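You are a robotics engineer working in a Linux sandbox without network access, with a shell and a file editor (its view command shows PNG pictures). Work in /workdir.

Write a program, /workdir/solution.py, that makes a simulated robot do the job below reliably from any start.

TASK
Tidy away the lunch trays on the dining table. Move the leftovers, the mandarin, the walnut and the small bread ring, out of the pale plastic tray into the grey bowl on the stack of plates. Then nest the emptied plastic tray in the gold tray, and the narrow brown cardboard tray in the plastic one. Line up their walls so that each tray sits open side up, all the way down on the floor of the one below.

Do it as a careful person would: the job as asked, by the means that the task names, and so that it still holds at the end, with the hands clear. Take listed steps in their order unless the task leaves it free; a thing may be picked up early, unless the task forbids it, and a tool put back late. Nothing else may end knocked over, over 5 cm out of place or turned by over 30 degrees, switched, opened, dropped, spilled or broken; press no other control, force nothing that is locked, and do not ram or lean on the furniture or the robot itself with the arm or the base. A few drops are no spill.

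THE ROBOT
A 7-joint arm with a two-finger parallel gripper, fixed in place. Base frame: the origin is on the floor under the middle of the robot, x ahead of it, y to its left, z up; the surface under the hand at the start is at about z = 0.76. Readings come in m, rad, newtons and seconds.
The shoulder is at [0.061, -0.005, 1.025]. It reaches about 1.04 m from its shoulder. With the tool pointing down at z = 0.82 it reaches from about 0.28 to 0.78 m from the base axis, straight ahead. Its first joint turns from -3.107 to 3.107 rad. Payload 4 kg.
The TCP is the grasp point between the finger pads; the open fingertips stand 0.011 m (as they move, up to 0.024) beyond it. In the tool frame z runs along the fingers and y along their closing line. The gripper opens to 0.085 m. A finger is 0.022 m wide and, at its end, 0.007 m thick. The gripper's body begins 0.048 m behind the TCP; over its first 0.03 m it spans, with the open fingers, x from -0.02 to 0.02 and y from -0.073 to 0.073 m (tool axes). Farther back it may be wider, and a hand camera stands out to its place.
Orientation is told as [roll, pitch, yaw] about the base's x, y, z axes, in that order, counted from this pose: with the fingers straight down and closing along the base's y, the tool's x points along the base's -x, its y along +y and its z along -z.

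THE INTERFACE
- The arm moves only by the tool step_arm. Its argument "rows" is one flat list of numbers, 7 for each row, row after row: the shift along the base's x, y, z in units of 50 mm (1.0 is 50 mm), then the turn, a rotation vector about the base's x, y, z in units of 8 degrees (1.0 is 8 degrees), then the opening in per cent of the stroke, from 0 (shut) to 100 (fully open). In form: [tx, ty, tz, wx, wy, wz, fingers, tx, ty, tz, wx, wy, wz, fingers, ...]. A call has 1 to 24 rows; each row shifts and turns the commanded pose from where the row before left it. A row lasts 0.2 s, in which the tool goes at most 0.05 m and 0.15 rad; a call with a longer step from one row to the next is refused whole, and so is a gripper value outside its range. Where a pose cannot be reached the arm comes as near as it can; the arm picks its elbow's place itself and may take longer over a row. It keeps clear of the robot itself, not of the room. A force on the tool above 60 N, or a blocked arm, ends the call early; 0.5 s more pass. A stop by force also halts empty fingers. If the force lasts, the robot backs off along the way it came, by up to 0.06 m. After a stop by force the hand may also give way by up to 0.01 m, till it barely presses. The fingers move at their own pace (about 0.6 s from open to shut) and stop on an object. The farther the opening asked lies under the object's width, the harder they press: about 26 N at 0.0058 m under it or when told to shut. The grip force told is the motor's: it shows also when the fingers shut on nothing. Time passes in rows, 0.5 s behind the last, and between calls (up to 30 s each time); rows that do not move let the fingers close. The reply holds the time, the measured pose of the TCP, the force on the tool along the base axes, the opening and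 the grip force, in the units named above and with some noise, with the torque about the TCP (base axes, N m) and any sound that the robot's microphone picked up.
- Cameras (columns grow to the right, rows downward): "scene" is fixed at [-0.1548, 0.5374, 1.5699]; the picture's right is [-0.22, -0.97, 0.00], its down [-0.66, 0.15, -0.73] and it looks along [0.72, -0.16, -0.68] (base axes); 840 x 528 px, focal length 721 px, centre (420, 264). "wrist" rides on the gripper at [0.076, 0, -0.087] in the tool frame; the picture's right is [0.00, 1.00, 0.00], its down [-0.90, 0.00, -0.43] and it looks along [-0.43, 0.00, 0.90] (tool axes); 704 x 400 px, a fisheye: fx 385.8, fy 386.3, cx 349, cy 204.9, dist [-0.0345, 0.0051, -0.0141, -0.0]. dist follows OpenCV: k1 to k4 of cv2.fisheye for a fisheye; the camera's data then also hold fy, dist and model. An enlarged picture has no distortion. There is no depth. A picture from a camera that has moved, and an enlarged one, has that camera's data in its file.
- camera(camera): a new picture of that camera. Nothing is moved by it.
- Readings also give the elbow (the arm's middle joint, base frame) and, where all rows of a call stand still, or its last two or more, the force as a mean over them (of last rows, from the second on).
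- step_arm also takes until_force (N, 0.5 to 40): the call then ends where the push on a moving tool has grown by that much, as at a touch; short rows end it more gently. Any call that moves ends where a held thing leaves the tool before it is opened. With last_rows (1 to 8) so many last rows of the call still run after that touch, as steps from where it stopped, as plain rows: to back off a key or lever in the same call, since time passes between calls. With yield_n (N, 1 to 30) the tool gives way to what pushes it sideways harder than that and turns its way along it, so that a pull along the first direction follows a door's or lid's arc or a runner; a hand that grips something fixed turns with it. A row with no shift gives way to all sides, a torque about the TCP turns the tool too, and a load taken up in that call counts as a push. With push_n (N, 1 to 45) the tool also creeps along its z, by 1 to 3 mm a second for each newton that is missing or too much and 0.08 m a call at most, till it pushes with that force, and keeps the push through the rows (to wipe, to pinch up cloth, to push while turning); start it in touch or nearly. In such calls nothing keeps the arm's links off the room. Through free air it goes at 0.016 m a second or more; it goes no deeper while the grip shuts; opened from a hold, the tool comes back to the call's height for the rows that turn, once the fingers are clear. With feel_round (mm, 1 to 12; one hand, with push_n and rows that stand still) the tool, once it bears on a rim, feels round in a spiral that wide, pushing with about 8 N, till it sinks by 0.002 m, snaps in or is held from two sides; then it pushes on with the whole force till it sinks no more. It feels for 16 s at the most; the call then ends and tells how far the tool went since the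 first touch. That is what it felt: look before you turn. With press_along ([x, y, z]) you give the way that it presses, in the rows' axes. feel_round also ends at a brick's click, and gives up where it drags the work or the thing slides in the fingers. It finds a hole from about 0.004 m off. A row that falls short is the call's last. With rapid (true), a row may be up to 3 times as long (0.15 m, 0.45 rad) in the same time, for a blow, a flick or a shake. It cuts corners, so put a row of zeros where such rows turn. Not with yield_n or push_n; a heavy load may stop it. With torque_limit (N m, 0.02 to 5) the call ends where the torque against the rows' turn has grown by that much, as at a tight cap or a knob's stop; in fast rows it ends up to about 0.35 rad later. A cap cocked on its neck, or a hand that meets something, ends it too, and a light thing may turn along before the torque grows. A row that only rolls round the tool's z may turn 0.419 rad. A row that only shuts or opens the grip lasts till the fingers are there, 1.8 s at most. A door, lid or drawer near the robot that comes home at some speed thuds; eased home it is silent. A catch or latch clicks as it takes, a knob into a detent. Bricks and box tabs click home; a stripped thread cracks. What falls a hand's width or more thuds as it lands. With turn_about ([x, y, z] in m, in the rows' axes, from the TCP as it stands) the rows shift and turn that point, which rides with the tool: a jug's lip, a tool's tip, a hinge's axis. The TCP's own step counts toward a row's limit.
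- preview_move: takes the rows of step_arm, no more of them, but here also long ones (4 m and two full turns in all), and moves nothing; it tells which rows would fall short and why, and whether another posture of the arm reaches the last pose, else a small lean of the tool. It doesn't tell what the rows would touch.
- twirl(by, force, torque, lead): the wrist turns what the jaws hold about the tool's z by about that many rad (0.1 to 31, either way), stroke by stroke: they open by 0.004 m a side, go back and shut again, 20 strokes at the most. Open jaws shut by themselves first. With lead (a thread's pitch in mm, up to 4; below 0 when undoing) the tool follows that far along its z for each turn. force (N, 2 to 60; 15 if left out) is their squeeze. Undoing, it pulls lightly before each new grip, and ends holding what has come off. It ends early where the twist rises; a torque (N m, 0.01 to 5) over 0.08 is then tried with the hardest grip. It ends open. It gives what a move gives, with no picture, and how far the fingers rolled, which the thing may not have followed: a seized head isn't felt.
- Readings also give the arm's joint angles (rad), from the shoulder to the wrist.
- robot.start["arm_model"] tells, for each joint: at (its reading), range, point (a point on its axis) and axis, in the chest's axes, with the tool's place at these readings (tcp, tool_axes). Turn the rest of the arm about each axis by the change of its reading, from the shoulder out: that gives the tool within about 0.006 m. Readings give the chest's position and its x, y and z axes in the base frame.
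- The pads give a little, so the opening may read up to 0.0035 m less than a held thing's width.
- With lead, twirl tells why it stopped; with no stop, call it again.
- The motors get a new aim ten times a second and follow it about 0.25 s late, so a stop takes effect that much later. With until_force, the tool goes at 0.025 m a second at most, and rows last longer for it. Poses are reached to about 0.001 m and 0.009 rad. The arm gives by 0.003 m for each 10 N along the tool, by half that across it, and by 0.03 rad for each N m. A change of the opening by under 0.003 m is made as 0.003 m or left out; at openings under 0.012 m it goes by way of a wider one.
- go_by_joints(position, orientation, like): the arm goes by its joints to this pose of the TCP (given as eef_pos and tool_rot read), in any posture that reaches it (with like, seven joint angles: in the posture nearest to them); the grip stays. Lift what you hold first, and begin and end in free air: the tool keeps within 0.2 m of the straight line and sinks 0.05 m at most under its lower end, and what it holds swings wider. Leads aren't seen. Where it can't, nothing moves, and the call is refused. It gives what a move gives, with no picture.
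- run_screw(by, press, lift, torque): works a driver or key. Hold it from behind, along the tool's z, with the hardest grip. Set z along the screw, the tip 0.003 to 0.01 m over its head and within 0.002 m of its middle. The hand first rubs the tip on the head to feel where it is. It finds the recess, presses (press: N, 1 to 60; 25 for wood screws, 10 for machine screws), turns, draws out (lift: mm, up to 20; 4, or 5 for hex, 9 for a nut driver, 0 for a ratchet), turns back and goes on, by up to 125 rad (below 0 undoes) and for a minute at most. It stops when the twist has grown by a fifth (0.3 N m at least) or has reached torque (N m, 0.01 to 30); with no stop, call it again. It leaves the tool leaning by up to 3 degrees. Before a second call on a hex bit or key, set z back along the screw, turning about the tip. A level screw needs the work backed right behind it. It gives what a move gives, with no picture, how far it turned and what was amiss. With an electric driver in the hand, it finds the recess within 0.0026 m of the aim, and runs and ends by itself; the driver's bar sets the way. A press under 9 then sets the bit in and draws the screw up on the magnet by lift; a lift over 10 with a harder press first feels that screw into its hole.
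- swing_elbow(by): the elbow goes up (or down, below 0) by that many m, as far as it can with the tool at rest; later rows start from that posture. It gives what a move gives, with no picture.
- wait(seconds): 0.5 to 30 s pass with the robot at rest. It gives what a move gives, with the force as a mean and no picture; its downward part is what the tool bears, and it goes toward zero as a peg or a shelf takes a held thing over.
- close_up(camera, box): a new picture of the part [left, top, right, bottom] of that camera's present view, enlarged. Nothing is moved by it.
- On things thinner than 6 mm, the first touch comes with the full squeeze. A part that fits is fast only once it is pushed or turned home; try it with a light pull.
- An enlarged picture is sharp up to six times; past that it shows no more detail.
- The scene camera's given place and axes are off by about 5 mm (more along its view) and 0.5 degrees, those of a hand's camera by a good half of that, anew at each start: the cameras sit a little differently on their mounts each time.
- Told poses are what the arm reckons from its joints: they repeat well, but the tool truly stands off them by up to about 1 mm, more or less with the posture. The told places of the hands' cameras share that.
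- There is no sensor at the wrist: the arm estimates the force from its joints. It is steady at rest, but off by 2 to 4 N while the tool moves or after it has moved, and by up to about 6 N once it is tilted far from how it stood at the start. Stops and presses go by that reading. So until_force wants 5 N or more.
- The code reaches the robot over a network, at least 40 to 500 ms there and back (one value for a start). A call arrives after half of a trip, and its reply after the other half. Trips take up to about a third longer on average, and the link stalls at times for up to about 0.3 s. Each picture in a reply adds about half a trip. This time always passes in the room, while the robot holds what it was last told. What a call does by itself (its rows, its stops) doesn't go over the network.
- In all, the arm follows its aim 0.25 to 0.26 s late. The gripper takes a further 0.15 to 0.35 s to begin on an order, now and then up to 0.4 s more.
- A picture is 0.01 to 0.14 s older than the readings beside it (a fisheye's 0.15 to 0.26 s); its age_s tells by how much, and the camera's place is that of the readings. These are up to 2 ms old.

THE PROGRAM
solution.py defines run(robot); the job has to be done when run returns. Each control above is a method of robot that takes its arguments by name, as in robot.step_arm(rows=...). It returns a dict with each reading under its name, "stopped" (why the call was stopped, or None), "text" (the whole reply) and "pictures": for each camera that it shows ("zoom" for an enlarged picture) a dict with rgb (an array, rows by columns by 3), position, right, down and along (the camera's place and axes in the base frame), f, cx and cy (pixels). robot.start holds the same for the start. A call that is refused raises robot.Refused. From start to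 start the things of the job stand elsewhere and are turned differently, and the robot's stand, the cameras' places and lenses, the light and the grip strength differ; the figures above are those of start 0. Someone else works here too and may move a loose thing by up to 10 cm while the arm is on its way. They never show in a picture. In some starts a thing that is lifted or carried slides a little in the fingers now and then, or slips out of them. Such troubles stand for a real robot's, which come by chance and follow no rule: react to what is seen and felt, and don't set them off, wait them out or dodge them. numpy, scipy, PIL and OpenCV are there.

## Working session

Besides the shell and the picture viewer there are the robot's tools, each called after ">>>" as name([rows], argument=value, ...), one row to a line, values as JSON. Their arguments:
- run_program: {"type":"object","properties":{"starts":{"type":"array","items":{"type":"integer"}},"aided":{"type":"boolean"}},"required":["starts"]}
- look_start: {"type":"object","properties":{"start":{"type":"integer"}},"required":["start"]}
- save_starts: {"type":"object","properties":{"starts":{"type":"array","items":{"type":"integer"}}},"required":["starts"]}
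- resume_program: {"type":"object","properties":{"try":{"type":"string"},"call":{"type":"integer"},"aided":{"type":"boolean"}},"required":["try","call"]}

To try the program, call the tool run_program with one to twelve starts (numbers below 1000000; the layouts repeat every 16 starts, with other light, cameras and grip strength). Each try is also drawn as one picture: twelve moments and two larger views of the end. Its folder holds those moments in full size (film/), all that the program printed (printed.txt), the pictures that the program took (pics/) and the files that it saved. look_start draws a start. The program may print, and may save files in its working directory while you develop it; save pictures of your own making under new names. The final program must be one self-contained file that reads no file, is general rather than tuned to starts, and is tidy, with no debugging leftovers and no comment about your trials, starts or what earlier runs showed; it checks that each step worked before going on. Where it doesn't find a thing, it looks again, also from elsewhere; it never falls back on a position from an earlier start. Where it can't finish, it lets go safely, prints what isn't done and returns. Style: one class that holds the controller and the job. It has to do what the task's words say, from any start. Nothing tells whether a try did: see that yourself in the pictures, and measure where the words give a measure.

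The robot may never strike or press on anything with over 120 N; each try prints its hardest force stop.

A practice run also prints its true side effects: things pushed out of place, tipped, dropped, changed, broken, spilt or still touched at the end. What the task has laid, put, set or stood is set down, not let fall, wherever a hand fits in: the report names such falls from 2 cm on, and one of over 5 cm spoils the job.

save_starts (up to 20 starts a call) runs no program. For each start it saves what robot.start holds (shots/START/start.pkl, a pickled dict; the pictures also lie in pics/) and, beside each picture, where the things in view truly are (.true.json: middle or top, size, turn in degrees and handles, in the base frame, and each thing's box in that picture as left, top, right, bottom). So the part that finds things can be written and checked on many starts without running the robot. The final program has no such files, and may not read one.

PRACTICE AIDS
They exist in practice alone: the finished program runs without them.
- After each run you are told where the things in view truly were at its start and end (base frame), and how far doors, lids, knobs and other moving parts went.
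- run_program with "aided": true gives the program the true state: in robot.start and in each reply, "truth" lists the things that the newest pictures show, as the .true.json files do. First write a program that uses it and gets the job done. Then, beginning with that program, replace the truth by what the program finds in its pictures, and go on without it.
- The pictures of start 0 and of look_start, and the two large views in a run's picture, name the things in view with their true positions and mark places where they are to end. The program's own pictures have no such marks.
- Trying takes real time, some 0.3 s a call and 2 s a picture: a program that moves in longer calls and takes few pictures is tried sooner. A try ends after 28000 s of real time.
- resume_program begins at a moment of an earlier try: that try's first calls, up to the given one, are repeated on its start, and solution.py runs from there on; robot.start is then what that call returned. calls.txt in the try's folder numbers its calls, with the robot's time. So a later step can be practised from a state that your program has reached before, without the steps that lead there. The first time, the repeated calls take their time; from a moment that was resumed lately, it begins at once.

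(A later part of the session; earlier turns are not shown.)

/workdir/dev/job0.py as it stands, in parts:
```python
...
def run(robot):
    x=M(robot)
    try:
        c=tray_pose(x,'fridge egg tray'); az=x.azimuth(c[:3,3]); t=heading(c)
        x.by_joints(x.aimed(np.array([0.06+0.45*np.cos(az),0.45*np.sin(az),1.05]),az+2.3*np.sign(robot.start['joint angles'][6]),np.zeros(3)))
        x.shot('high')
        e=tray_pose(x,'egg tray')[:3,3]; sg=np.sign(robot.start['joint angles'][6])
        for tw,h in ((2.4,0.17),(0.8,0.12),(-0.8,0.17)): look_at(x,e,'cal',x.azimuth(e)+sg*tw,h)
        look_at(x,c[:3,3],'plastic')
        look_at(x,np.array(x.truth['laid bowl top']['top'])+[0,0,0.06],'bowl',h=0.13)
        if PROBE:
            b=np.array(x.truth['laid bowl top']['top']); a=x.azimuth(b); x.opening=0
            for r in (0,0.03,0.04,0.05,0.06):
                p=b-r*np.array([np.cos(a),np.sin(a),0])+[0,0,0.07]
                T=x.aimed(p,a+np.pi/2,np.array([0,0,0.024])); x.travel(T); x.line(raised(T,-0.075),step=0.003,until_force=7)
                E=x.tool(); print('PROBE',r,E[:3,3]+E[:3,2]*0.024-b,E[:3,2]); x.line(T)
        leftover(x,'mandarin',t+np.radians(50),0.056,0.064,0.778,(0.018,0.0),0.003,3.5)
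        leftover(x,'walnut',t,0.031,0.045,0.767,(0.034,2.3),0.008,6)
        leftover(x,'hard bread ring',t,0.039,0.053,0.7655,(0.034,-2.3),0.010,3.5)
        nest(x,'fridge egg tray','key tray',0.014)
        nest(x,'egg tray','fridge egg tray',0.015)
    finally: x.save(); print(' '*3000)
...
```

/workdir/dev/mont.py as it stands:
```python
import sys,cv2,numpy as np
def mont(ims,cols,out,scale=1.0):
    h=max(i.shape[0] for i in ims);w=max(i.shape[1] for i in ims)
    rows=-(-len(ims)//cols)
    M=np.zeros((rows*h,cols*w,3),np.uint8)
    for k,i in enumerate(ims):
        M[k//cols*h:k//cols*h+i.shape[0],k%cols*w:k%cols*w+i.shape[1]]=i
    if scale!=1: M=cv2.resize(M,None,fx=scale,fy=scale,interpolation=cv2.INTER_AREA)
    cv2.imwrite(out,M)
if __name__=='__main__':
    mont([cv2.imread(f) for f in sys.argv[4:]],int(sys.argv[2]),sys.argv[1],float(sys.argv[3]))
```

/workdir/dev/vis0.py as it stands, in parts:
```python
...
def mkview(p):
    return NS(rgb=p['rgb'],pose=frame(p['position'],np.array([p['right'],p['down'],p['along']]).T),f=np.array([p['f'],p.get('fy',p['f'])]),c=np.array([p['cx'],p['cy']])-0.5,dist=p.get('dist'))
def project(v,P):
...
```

View /workdir/dev/m.png

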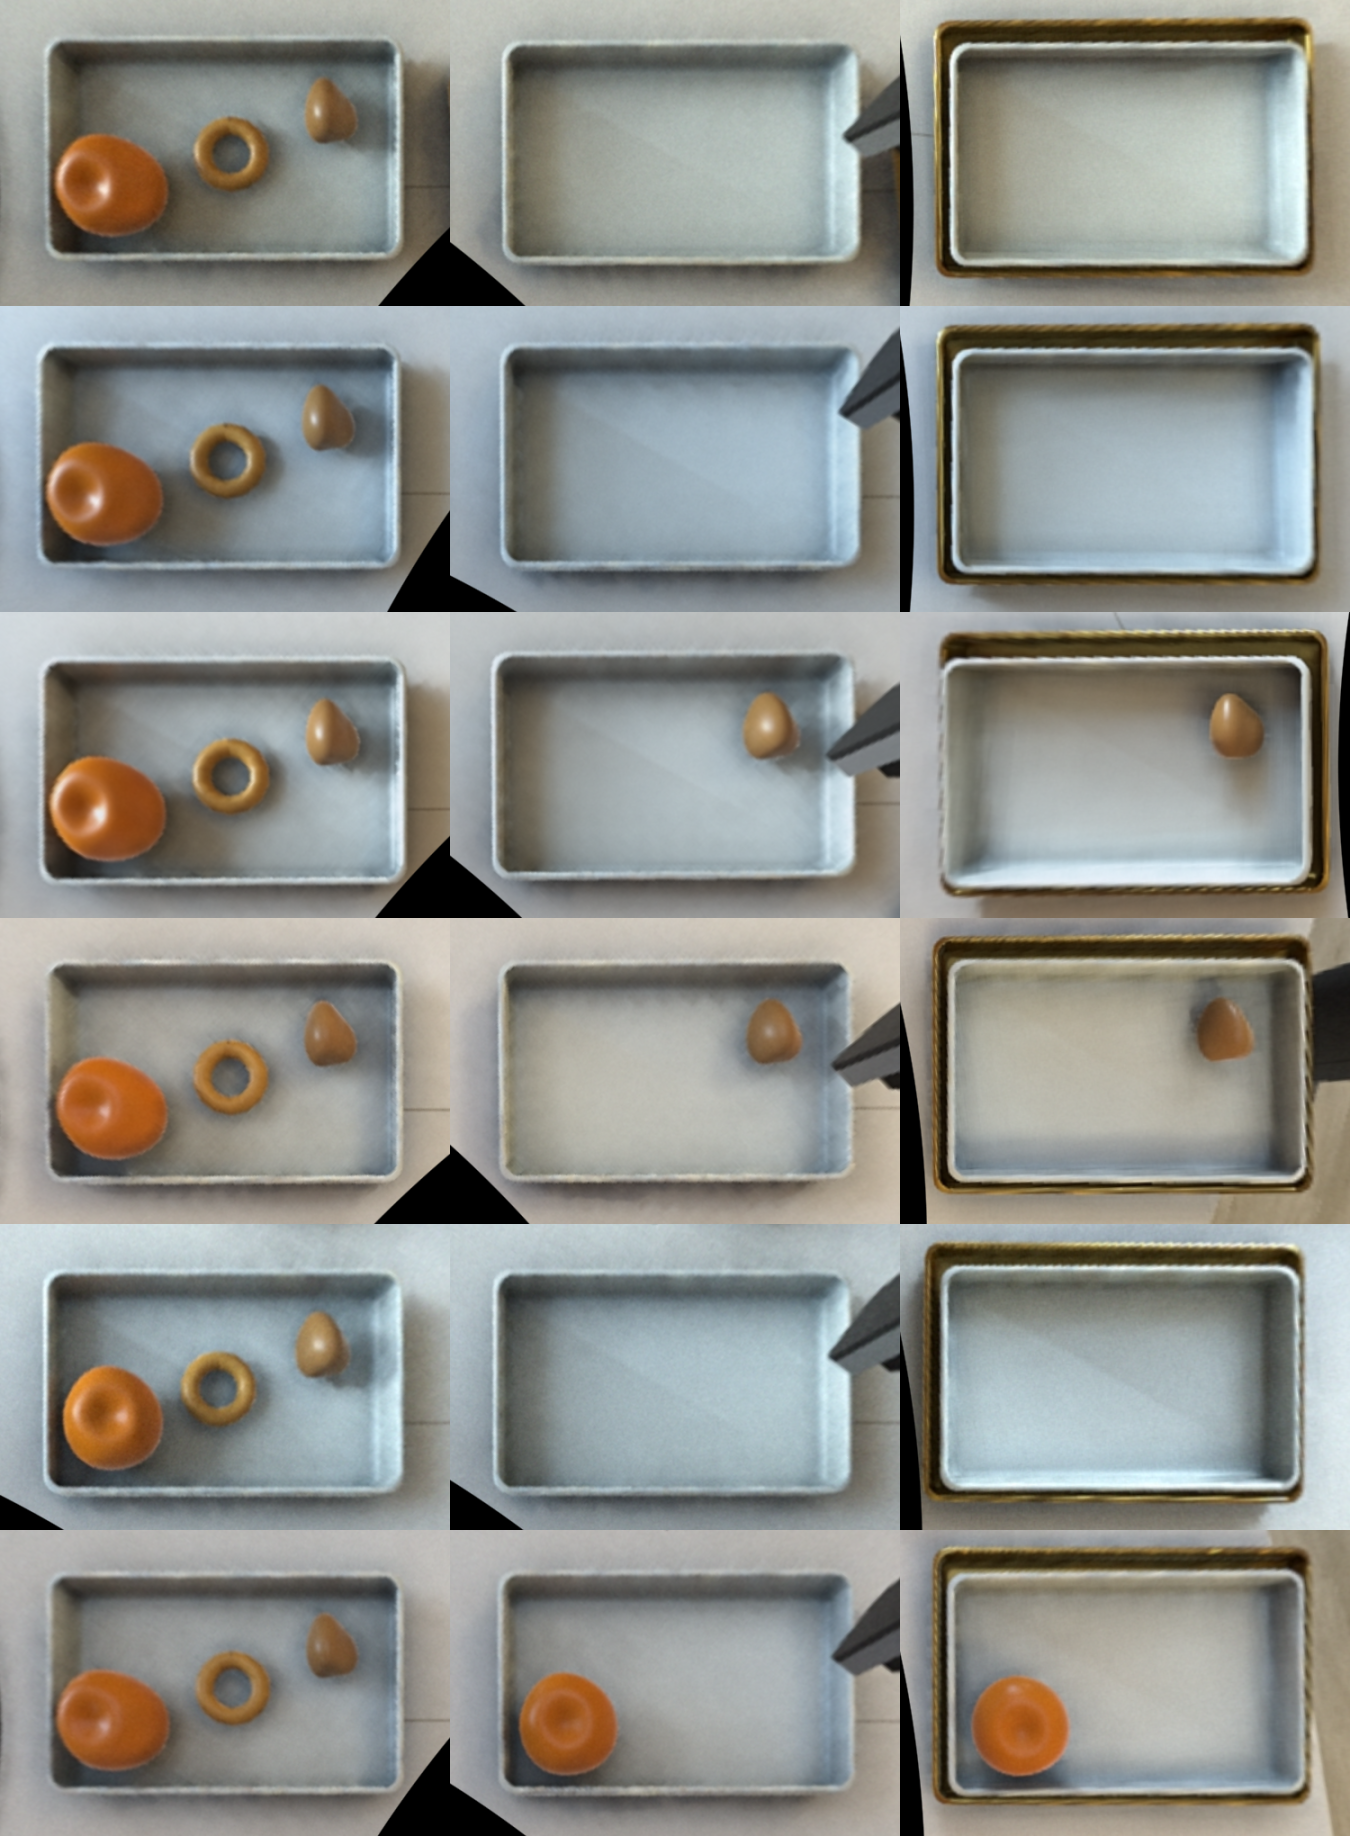

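```bash
mkdir -p /workdir/src; cd /workdir; cat > src/a_head.py <<'E'
"""Tidy the lunch trays: the leftovers into the bowl, then the three trays into one another.

Poses are 4 x 4 matrices in the base frame. The pose of a tray or of the bowl lies in the middle of
its rim, that of a leftover in its centre; x runs along the length and z up.
"""
from collections import namedtuple
from itertools import product
from types import SimpleNamespace

import cv2
import numpy as np
from scipy import ndimage
from scipy.optimize import least_squares
from scipy.spatial import cKDTree
from scipy.spatial.transform import Rotation

Tray = namedtuple("Tray", "name length width height")
Leftover = namedtuple("Leftover", "name length width height squeeze")
Dish = namedtuple("Dish", "name radius rim_z")

TABLE_Z = 0.76
WALL = 0.004                # thickness of the trays' walls and floors
CORNER = 0.010              # radius of their corners
GOLD = Tray("gold tray", 0.220, 0.150, 0.020)
PLASTIC = Tray("plastic tray", 0.200, 0.125, 0.025)
CARDBOARD = Tray("cardboard tray", 0.190, 0.080, 0.022)
TRAYS = (GOLD, PLASTIC, CARDBOARD)
NESTED_RIM_Z = {tray: TABLE_Z + level * WALL + tray.height for level, tray in enumerate(TRAYS)}

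# squeeze: how far under its width the jaws are asked to close. The bread ring is brittle.
MANDARIN = Leftover("mandarin", 0.056, 0.056, 0.044, 0.0038)
WALNUT = Leftover("walnut", 0.038, 0.0308, 0.027, 0.0045)
RING = Leftover("bread ring", 0.045, 0.0388, 0.011, 0.0022)
LEFTOVERS = (MANDARIN, WALNUT, RING)

# Cuts through the place setting, as (distance from the bowl's axis, height above the table).
BOWL = Dish("bowl", 0.078, TABLE_Z + 0.078)
MAT_RADIUS = 0.199
BOWL_CUT = np.array([(0, 0.018), (0.036, 0.018), (0.047, 0.023), (0.057, 0.033), (0.068, 0.050), (0.078, 0.078)])
PLATES_CUT = np.array([(0.045, 0.014), (0.080, 0.017), (0.105, 0.029), (0.106, 0.014), (0.140, 0.025),
                       (0.141, 0.004), (MAT_RADIUS, 0.004), (MAT_RADIUS + 0.001, 0)])

STROKE = 0.085
DOWN = np.diag([1.0, -1.0, -1.0])           # tool axes with the fingers down and the camera towards +x
TOLD_ZERO = np.diag([-1.0, 1.0, -1.0])      # tool axes where the robot tells roll, pitch and yaw as zero
MAX_TWIST = 2.7                             # of the wrist, from the camera facing away from the robot


# ---------------------------------------------------------------------------------------- geometry

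def wrap(angle):
    return (angle + np.pi) % (2 * np.pi) - np.pi


def turn(x=0.0, y=0.0, z=0.0):
    return Rotation.from_rotvec([x, y, z]).as_matrix()


def rotvec(rotation):
    return Rotation.from_matrix(rotation).as_rotvec()


def frame(position=(0, 0, 0), rotation=np.eye(3)):
    pose = np.eye(4)
    pose[:3, :3], pose[:3, 3] = rotation, position
    return pose


def nudge(six):
    return frame(six[:3], turn(*six[3:]))


def raised(pose, height):
    return frame((0, 0, height)) @ pose


def carried(pose, points):
    return points @ pose[:3, :3].T + pose[:3, 3]


def heading(pose):
    """The direction of the x axis about the vertical, for an upright or a downward frame."""
    up = np.sign(pose[2, 2])
    return np.arctan2(pose[1, 0] - up * pose[0, 1], pose[0, 0] + up * pose[1, 1])


def tilt(pose):
    return np.arccos(min(1.0, abs(pose[2, 2])))


def apart(first, second):
    """The distance and the angle between two poses."""
    return np.linalg.norm(first[:3, 3] - second[:3, 3]), np.linalg.norm(rotvec(first[:3, :3].T @ second[:3, :3]))


def close(first, second, distance, angle):
    shift, rotation = apart(first, second)
    return shift < distance and rotation < angle


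def outside_outline(tray, x, y):
    """How far points lie outside a tray's outline, in its own frame; negative inside."""
    dx, dy = np.abs(x) - tray.length / 2 + CORNER, np.abs(y) - tray.width / 2 + CORNER
    return np.hypot(np.maximum(dx, 0), np.maximum(dy, 0)) + np.minimum(np.maximum(dx, dy), 0) - CORNER


def box_corners(xs, ys, zs):
    return np.array(list(product(xs, ys, zs)))


def tray_corners(tray):
    return box_corners((-tray.length / 2, tray.length / 2), (-tray.width / 2, tray.width / 2), (-tray.height, 0))


def tip_reach(opening):
    """How far the fingertips stand beyond the TCP: they swing forward as they close."""
    return np.sqrt(0.057 ** 2 - (opening / 2 - 0.006) ** 2) - 0.0327


# ---------------------------------------------------------------------------------------- pictures

def project(view, points):
    local = carried(np.linalg.inv(view.pose), points)
    if view.dist is None:
        return local[..., :2] / np.maximum(local[..., 2:], 1e-3) * view.focal + view.centre
    radius = np.maximum(np.hypot(local[..., 0], local[..., 1]), 1e-9)
    angle = np.minimum(np.arctan2(radius, local[..., 2]), 1.3)
    bent = angle * np.polyval([*view.dist[::-1], 1.0], angle ** 2)
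    return local[..., :2] * (bent / radius)[..., None] * view.focal + view.centre


def hide(view, pose, corners):
    """A copy of the view in which the convex body with these corners counts as unseen."""
    outline = (corners[:, None, None] + np.linspace(0, 1, 9)[:, None] * (corners[None, :, None] - corners[:, None, None]))
    hull = cv2.convexHull(project(view, carried(pose, outline.reshape(-1, 3))).astype(np.int32))
    seen = cv2.fillConvexPoly(view.seen.copy(), hull, 0.0)
    return SimpleNamespace(**{**vars(view), "seen": seen})


def sample(view, points):
    """The colours (white is 1) at a two-dimensional array of points, and where they are in sight."""
    pixels = project(view, points).astype(np.float32)
    return cv2.remap(view.rgb, pixels, None, cv2.INTER_LINEAR), cv2.remap(view.seen, pixels, None, cv2.INTER_LINEAR) > 0.99


def ramp(value, low, high):
    """-1 at low, 1 at high."""
    return np.clip(2 * (value - low) / (high - low) - 1, -1, 1)


def top_view(view, centre, reach, cell):
    """The picture laid flat on the level plane through centre, as maps of lightness and hue."""
    steps = np.arange(-round(reach / cell), round(reach / cell) + 1) * cell
    points = np.stack([*np.meshgrid(steps, steps), np.zeros((len(steps),) * 2)], -1) + centre
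    rgb, seen = sample(view, points)
    red, green, blue = np.moveaxis(np.log(rgb + 0.06), -1, 0)
    return SimpleNamespace(points=points, cell=cell, seen=seen, light=(red + green + blue) / 3, warm=red - blue,
                           red=red - green, yellow=2 * green - red - blue, tint=rgb[..., 0] - rgb[..., 2])


def ridges(top, width):
    """How much lighter each place is than its surroundings."""
    seen = top.seen.astype(np.float32)
    around = [cv2.GaussianBlur(layer, (0, 0), width / top.cell) for layer in (top.light * seen, seen)]
    return top.light - around[0] / np.maximum(around[1], 1e-3)


def match(top, layers, outline, size, angles=(0.0,), allowed=True):
    """The best score and pose of a template. Each layer is (map, weight, band): the map's mean is taken
    where outline(x, y) lies within the band."""
    steps = np.arange(-round(size / top.cell), round(size / top.cell) + 1) * top.cell
    x, y = np.meshgrid(steps, steps)
    best = -np.inf, None
    for angle in angles:
        distance = outline(x * np.cos(angle) + y * np.sin(angle), y * np.cos(angle) - x * np.sin(angle))
        score = 0
        for values, weight, (low, high) in layers:
            band = ((distance >= low) & (distance <= high)).astype(np.float32)
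            score = score + cv2.filter2D((values * top.seen).astype(np.float32), -1, weight * band / band.sum(),
                                         borderType=cv2.BORDER_CONSTANT)
        score = np.where(allowed, score, -1.0)
        peak = np.unravel_index(score.argmax(), score.shape)
        if score[peak] > best[0]:
            best = score[peak], frame(top.points[peak], turn(z=angle))
    return best


def spot_tray(view, tray, centre, reach, cell):
    """The rough pose of a tray whose rim lies at the height of centre, or None."""
    sunk = 0.0 if tray is PLASTIC else tray.height / 2
    top = top_view(view, centre - (0, 0, sunk), reach, cell)
    pale = np.minimum(ramp(top.warm, 0.40, 0.20), ramp(top.light, -1.1, -0.7))
    if tray is PLASTIC:
        rim = ramp(ridges(top, 0.005), -0.07, 0.07)
        layers = [(rim, 0.45, (-WALL, 0)), (rim, -0.25, (-0.012, -0.007)), (pale, 0.3, (-0.05, 0))]
    else:
        hue = ramp(top.yellow, 0.1, 0.3) if tray is GOLD else ramp(top.yellow, 0.4, 0.2)
        layers = [(np.minimum(ramp(top.warm, 0.3, 0.5), hue), 0.6, (-0.009, -0.001)), (pale, 0.4, (0.007, 0.018))]
    score, pose = match(top, layers, lambda x, y: outside_outline(tray, x, y), np.hypot(tray.length, tray.width) / 2 + 0.02,
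                        np.radians(np.arange(-90, 90, 3)))
    return raised(pose, sunk) if score > SPOT_SCORE else None


def spot_mat(view, centre, reach):
    """The rough pose of the bowl, from the dark round mat that its plates stand on, or None."""
    top = top_view(view, np.array([*centre[:2], TABLE_Z + 0.004]), reach, 0.005)
    dark, plain = ramp(top.light, -0.4, -0.8), ramp(np.abs(top.warm), 0.6, 0.4)
    layers = [(np.minimum(dark, plain), 0.6, (-0.04, -0.005)), (np.minimum(-dark, plain), 0.4, (0.005, 0.03))]
    score, pose = match(top, layers, lambda x, y: np.hypot(x, y) - MAT_RADIUS, MAT_RADIUS + 0.03)
    return frame((*pose[:2, 3], BOWL.rim_z)) if score > SPOT_SCORE else None


def spot_bowl(view, centre, reach):
    """The pose of the bowl, from the light line of its rim, or None."""
    top = top_view(view, centre, reach + BOWL.radius + 0.01, 0.001)
    rim = ramp(ndimage.maximum_filter(ridges(top, 0.002), 3), 0.0, 0.2)
    layers = [(rim, 0.5, (-0.001, 0.001)), (rim, -0.5, (-0.012, -0.005))]
    score, pose = match(top, layers, lambda x, y: np.hypot(x, y) - BOWL.radius, BOWL.radius + 0.002,
                        allowed=np.linalg.norm(top.points - centre, axis=-1) < reach)
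    return pose if score > SPOT_SCORE else None


def rim_edges(view, tray, pose, reach):
    """Points on the edges of a tray that the view shows, their outward normals, and how strongly the
    picture answers at each offset along the normal (1 is a clear edge)."""
    eye = np.linalg.inv(pose)[:3] @ view.pose[:, 3]
    edges = []
    for axis, side in product((0, 1), (-1, 1)):
        half = np.array([tray.length, tray.width]) / 2
        normal, along = side * np.eye(3)[axis], np.eye(3)[1 - axis]
        from_within = eye @ normal < half[axis]
        if tray is PLASTIC:
            lines = [(WALL - 0.0003, -0.0003, -1)] + [(0.0003, -0.0003, 1)] * int(from_within)
        else:
            lines = [(0.0003, -0.0003 if from_within else 0.001 - tray.height, 1)]
        stretch = half[1 - axis] - CORNER - 0.003
        for (inset, height, falling), place in product(lines, np.linspace(-stretch, stretch, round(stretch / 0.004))):
            edges.append([*(normal * (half[axis] - inset) + along * place + (0, 0, height)), *normal, *along, falling])
    points, normals, alongs, falling = np.split(np.array(edges), (3, 6, 9), axis=1)
    offsets = np.arange(-reach - 0.002, reach + 0.00201, 0.00025)
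    lines = points[:, None] + offsets[:, None] * normals[:, None]
    samples = [sample(view, carried(pose, lines + shift * alongs[:, None])) for shift in np.linspace(-0.003, 0.003, 7)]
    rgb, seen = np.mean([s[0] for s in samples], 0), np.all([s[1] for s in samples], 0)
    value = np.log(rgb.mean(-1) + 0.06) / 0.05 if tray is PLASTIC else (rgb[..., 0] - rgb[..., 2]) / 0.08
    answer = -falling * ndimage.gaussian_filter1d(value, 2.0, order=1) * 7.0 * ndimage.minimum_filter1d(seen, 13)
    shown = ndimage.minimum_filter1d(seen, 13)[:, len(offsets) // 2]
    return points[shown], normals[shown], offsets[8:-8], answer[shown, 8:-8]


def slide_onto_edges(view, tray, pose):
    """The pose shifted and turned a little in its own plane to where most edges answer."""
    points, normals, offsets, answer = rim_edges(view, tray, pose, 0.020)
    answer = ndimage.gaussian_filter1d(np.tanh(np.maximum(answer, 0) / 2), 2.0)
    shifts = np.arange(-0.012, 0.0121, 0.001)
    moves = box_corners(shifts, shifts, np.radians(np.arange(-5, 5.1, 0.5)))
    levers = np.c_[normals[:, :2], np.cross(points, normals)[:, 2]]
    columns = np.clip(np.round((moves @ levers.T - offsets[0]) / 0.00025).astype(int), 0, len(offsets) - 1)
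    x, y, angle = moves[answer[np.arange(len(points)), columns].sum(1).argmax()]
    return pose @ frame((x, y, 0), turn(z=angle))


def sight_edges(view, tray, pose, reach):
    """The strongest answer near each edge point, as a ray in the camera's frame."""
    points, normals, offsets, answer = rim_edges(view, tray, pose, reach)
    peak = answer.argmax(1)
    strength = answer.max(1) * ((peak > 0) & (peak < len(offsets) - 1))
    rays = carried(np.linalg.inv(view.pose) @ pose, points + offsets[peak, None] * normals)
    return SimpleNamespace(points=points, normals=normals, rays=rays, weight=np.clip(strength - 0.5, 0, 1))


def edge_misses(sights, camera, pose):
    """How far each sighted edge lies from the model's, in the tray's plane."""
    local = np.linalg.inv(pose) @ camera
    rays = sights.rays @ local[:3, :3].T
    hits = local[:3, 3] + rays * ((sights.points[:, 2] - local[2, 3]) / rays[:, 2])[:, None]
    return ((hits - sights.points) * sights.normals).sum(1)


def fit_tray(views, tray, guess, spread, mount_spread=(0,) * 6):
    """Fit a tray's edges to the views. The spreads say how far the six coordinates of the tray and of the
    camera's mount may be off; 0 holds one fixed. The support is the share of edge points that the
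    pictures bear out, taken on the long or the short walls, whichever have less."""
    scale = np.array([*spread, *mount_spread])
    free, state = scale > 0, np.zeros(12)

    def unpack(values):
        state[free] = values * scale[free]
        return guess @ nudge(state[:6]), nudge(state[6:])

    def misses(values):
        pose, mount = unpack(values)
        return np.concatenate([edge_misses(s, view.pose @ mount, pose) for s, view in zip(sights, views)])

    def residuals(values):
        scaled = misses(values) / (reach / 4)
        return np.r_[weights * np.sign(scaled) * np.sqrt(np.log1p(scaled ** 2)) * 0.5, values]

    values = np.zeros(free.sum())
    for reach in (0.007, 0.004, 0.0025, 0.0015):
        pose, mount = unpack(values)
        sights = [sight_edges(SimpleNamespace(**{**vars(view), "pose": view.pose @ mount}), tray, pose, reach) for view in views]
        weights = np.concatenate([s.weight for s in sights])
        values = least_squares(residuals, values, max_nfev=30).x
    borne_out = (np.abs(misses(values)) < 0.0008) & (weights > 0.2)
    at_ends = np.concatenate([s.normals[:, 0] != 0 for s in sights])
    support = min(borne_out[walls].sum() / max(walls.sum(), 6) for walls in (at_ends, ~at_ends))
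    pose, mount = unpack(values)
    return SimpleNamespace(pose=pose, mount=mount, support=support, count=borne_out.sum())


def make_view(picture, mount=np.eye(4)):
    rgb = picture["rgb"].astype(np.float32)
    colours = cv2.resize(rgb, None, fx=0.125, fy=0.125, interpolation=cv2.INTER_AREA).reshape(-1, 3) + 1
    greys = colours[np.abs(np.log(colours[:, 0] / colours[:, 2])) < 0.4]
    lightness = greys.sum(1)
    white = np.median(greys[lightness >= np.percentile(lightness, 70)], axis=0)
    axes = np.array([picture["right"], picture["down"], picture["along"]]).T
    return SimpleNamespace(rgb=cv2.GaussianBlur(rgb / white, (0, 0), 0.6), seen=np.ones(rgb.shape[:2], np.float32),
                           pose=frame(picture["position"], Rotation.from_matrix(axes).as_matrix()) @ mount,
                           focal=np.array([picture["f"], picture.get("fy", picture["f"])]),
                           centre=np.array([picture["cx"], picture["cy"]]) - 0.5, dist=picture.get("dist"))


def hide_fingers(view, tool, opening):
    tip = tip_reach(opening)
    for side in (-1, 1):
        inner = side * (opening / 2 - 0.003)
        view = hide(view, tool, box_corners((-0.014, 0.014), (inner, inner + side * 0.019), (tip - 0.045, tip + 0.003)))
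        view = hide(view, tool, box_corners((-0.022, 0.022), (inner, side * 0.075), (-0.05, tip - 0.034)))
    return view

SPOT_SCORE=0.35
E
cat > dev/lib.py <<'E'
import sys,pickle,json,time
sys.path.insert(0,'dev')
from mont import mont
exec(open('src/a_head.py').read())
np.set_printoptions(precision=2,suppress=True,linewidth=200)
TN={GOLD:'key tray',PLASTIC:'fridge egg tray',CARDBOARD:'egg tray',MANDARIN:'mandarin',WALNUT:'walnut',RING:'hard bread ring'}
def tpose(truth,t):
    if t is BOWL:
        o=[o for o in truth if o['name'] in('laid bowl','soup bowl')]
        return frame((*o[0].get('top',o[0].get('centre'))[:2],BOWL.rim_z)) if o else None
    o=[o for o in truth if o['name']==TN[t] and 'centre' in o]
    if not o:
        o=[o for o in truth if o['name']==TN[t]]
        if not o: return None
        o=dict(o[0]); o['centre']=[*o['top'][:2],o['top'][2]-0.004+t.height/2]
    else: o=o[0]
    yaw=np.radians(o['yaw'])+(np.pi/2 if t is PLASTIC else 0)
    return frame([*o['centre'][:2],o['centre'][2]+(t.height/2 if t in TRAYS else 0)],turn(z=yaw))
def err(P,T):
    if P is None: return 'None'
    if T is None: return 'no truth'
    d=(P[:3,3]-T[:3,3])*1e3
    return '(%5.1f %5.1f %5.1f |%5.1f t%.1f)'%(*d,np.degrees(wrap(2*(heading(P)-heading(T)))/2),np.degrees(tilt(P)))
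def toolof(st): return frame(st['eef_pos'],Rotation.from_euler('xyz',st['tool_rot']).as_matrix()@TOLD_ZERO)
def wview(st,rep,mount=np.eye(4)): return hide_fingers(make_view(rep['pictures']['wrist'],mount),toolof(st),st['finger_gap'])
RUNS=['runs/004_start0']+[f'runs/006_start{s}' for s in (5,6,8,12,14,1)]
_match=match
LAST=[0]
def match(*a,**k):
    r=_match(*a,**k); LAST[0]=r[0]; return r
E
cat > dev/t2.py <<'E'
from lib import *
for s in range(16):
    d=pickle.load(open(f'shots/{s}/start.pkl','rb')); tr=json.load(open(f'shots/{s}/pics/000_scene.true.json'))['things']
    v=make_view(d['pictures']['scene']); out=[]; t0=time.time()
    for t in TRAYS:
        P=spot_tray(v,t,np.array([0.5,0.1,TABLE_Z+t.height]),0.8,0.003); out.append(err(P,tpose(tr,t))+'%.2f'%LAST[0])
    P=spot_mat(v,np.array([0.5,0.1,0]),0.95); out.append(err(P,tpose(tr,BOWL))[:14]+'%.2f'%LAST[0])
    print(s,*out,'%.1fs'%(time.time()-t0))
E
python3 dev/t2.py
```

```text
0 (  8.0  -9.0   0.0 |  1.0 t0.0)0.92 (  0.0  -6.0   0.5 |  0.0 t0.0)0.70 ( 11.0 -14.0   0.0 |  0.0 t0.0)0.59 ( 12.0 -18.0  0.66 5.8s
1 ( -3.0   5.0   0.0 |  0.0 t0.0)0.86 ( -7.0   5.0   0.5 |  0.0 t0.0)0.67 ( -1.0  -1.0   0.0 |  0.0 t0.0)0.48 (  8.0   3.0  0.69 5.9s
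2 ( 14.0  11.0   0.0 |  0.0 t0.0)0.98 (  7.0  13.0   0.5 |  0.0 t0.0)0.57 (  9.0   8.0   0.0 | -2.0 t0.0)0.61 ( 24.0  12.0  0.77 5.9s
3 ( -2.0  -4.0   0.0 |  1.0 t0.0)0.85 (-10.0  -3.0   0.5 |  0.0 t0.0)0.54 ( -1.0  -7.0   0.0 |  0.0 t0.0)0.71 (  3.0  -8.0  0.82 5.9s
4 ( 11.0  -2.0   0.0 |  0.0 t0.0)0.74 (  8.0   0.0   0.5 |  0.0 t0.0)0.65 ( 15.0  -8.0   0.0 |  1.0 t0.0)0.62 ( 18.0  -8.0  0.61 5.8s
5 (  2.0   4.0   0.0 |  0.0 t0.0)0.85 ( -1.0   3.0   0.5 |  0.0 t0.0)0.63 (  2.0   2.0   0.0 |  1.0 t0.0)0.93 (  8.0   7.0  0.50 5.8s
6 (  8.0   6.0   0.0 |  0.0 t0.0)0.76 (  2.0   8.0   0.5 |  0.0 t0.0)0.62 (  4.0   1.0   0.0 |  1.0 t0.0)0.68 (  7.0  -1.0  0.83 5.8s
7 (-10.0  -8.0   0.0 |  1.0 t0.0)0.83 (-13.0  -6.0   0.5 |  0.0 t0.0)0.69 ( -7.0 -11.0   0.0 |  0.0 t0.0)0.61 (  3.0 -13.0  0.72 5.9s
8 (  8.0 -12.0   0.0 |  0.0 t0.0)0.81 ( -1.0  -2.0   0.5 |  0.0 t0.0)0.63 (  2.0  -7.0   0.0 | -1.0 t0.0)0.90 ( 18.0  -8.0  0.70 5.8s
9 ( -9.0 -16.0   0.0 |  0.0 t0.0)0.85 (-10.0 -15.0   0.5 |  0.0 t0.0)0.67 ( -1.0 -17.0   0.0 |  0.0 t0.0)0.56 (  3.0 -18.0  0.62 5.9s
10 (  8.0   4.0   0.0 |  1.0 t0.0)0.61 (  2.0   3.0   0.5 |  0.0 t0.0)0.60 (  3.0  -8.0   0.0 |  1.0 t0.0)0.52 (  7.0 -11.0  0.67 5.7s
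11 ( -5.0   1.0   0.0 | -1.0 t0.0)0.80 ( -4.0   3.0   0.5 |  0.0 t0.0)0.62 ( -2.0   3.0   0.0 |  1.0 t0.0)0.93 ( 13.0  -3.0  0.62 5.6s
12 ( -3.0  13.0   0.0 | -1.0 t0.0)0.77 ( -7.0  10.0   0.5 |  0.0 t0.0)0.70 (  2.0   6.0   0.0 |  1.0 t0.0)0.77 (  8.0   1.0  0.70 5.9s
13 (-16.0   8.0   0.0 | -1.0 t0.0)0.58 (-13.0   6.0   0.5 |  0.0 t0.0)0.58 ( -4.0   2.0   0.0 |  0.0 t0.0)0.77 (  3.0  -3.0  0.65 6.0s
14 (  6.0   4.0   0.0 |  0.0 t0.0)0.81 (  5.0   6.0   0.5 |  0.0 t0.0)0.72 (  6.0   2.0   0.0 |  0.0 t0.0)0.90 ( 12.0 -11.0  0.51 5.9s
15 ( 14.0   1.0   0.0 | -1.0 t0.0)0.88 ( 10.0   4.0   0.5 |  0.0 t0.0)0.65 ( 14.0   4.0   0.0 |  1.0 t0.0)0.82 ( 24.0   2.0  0.92 6.0s
```

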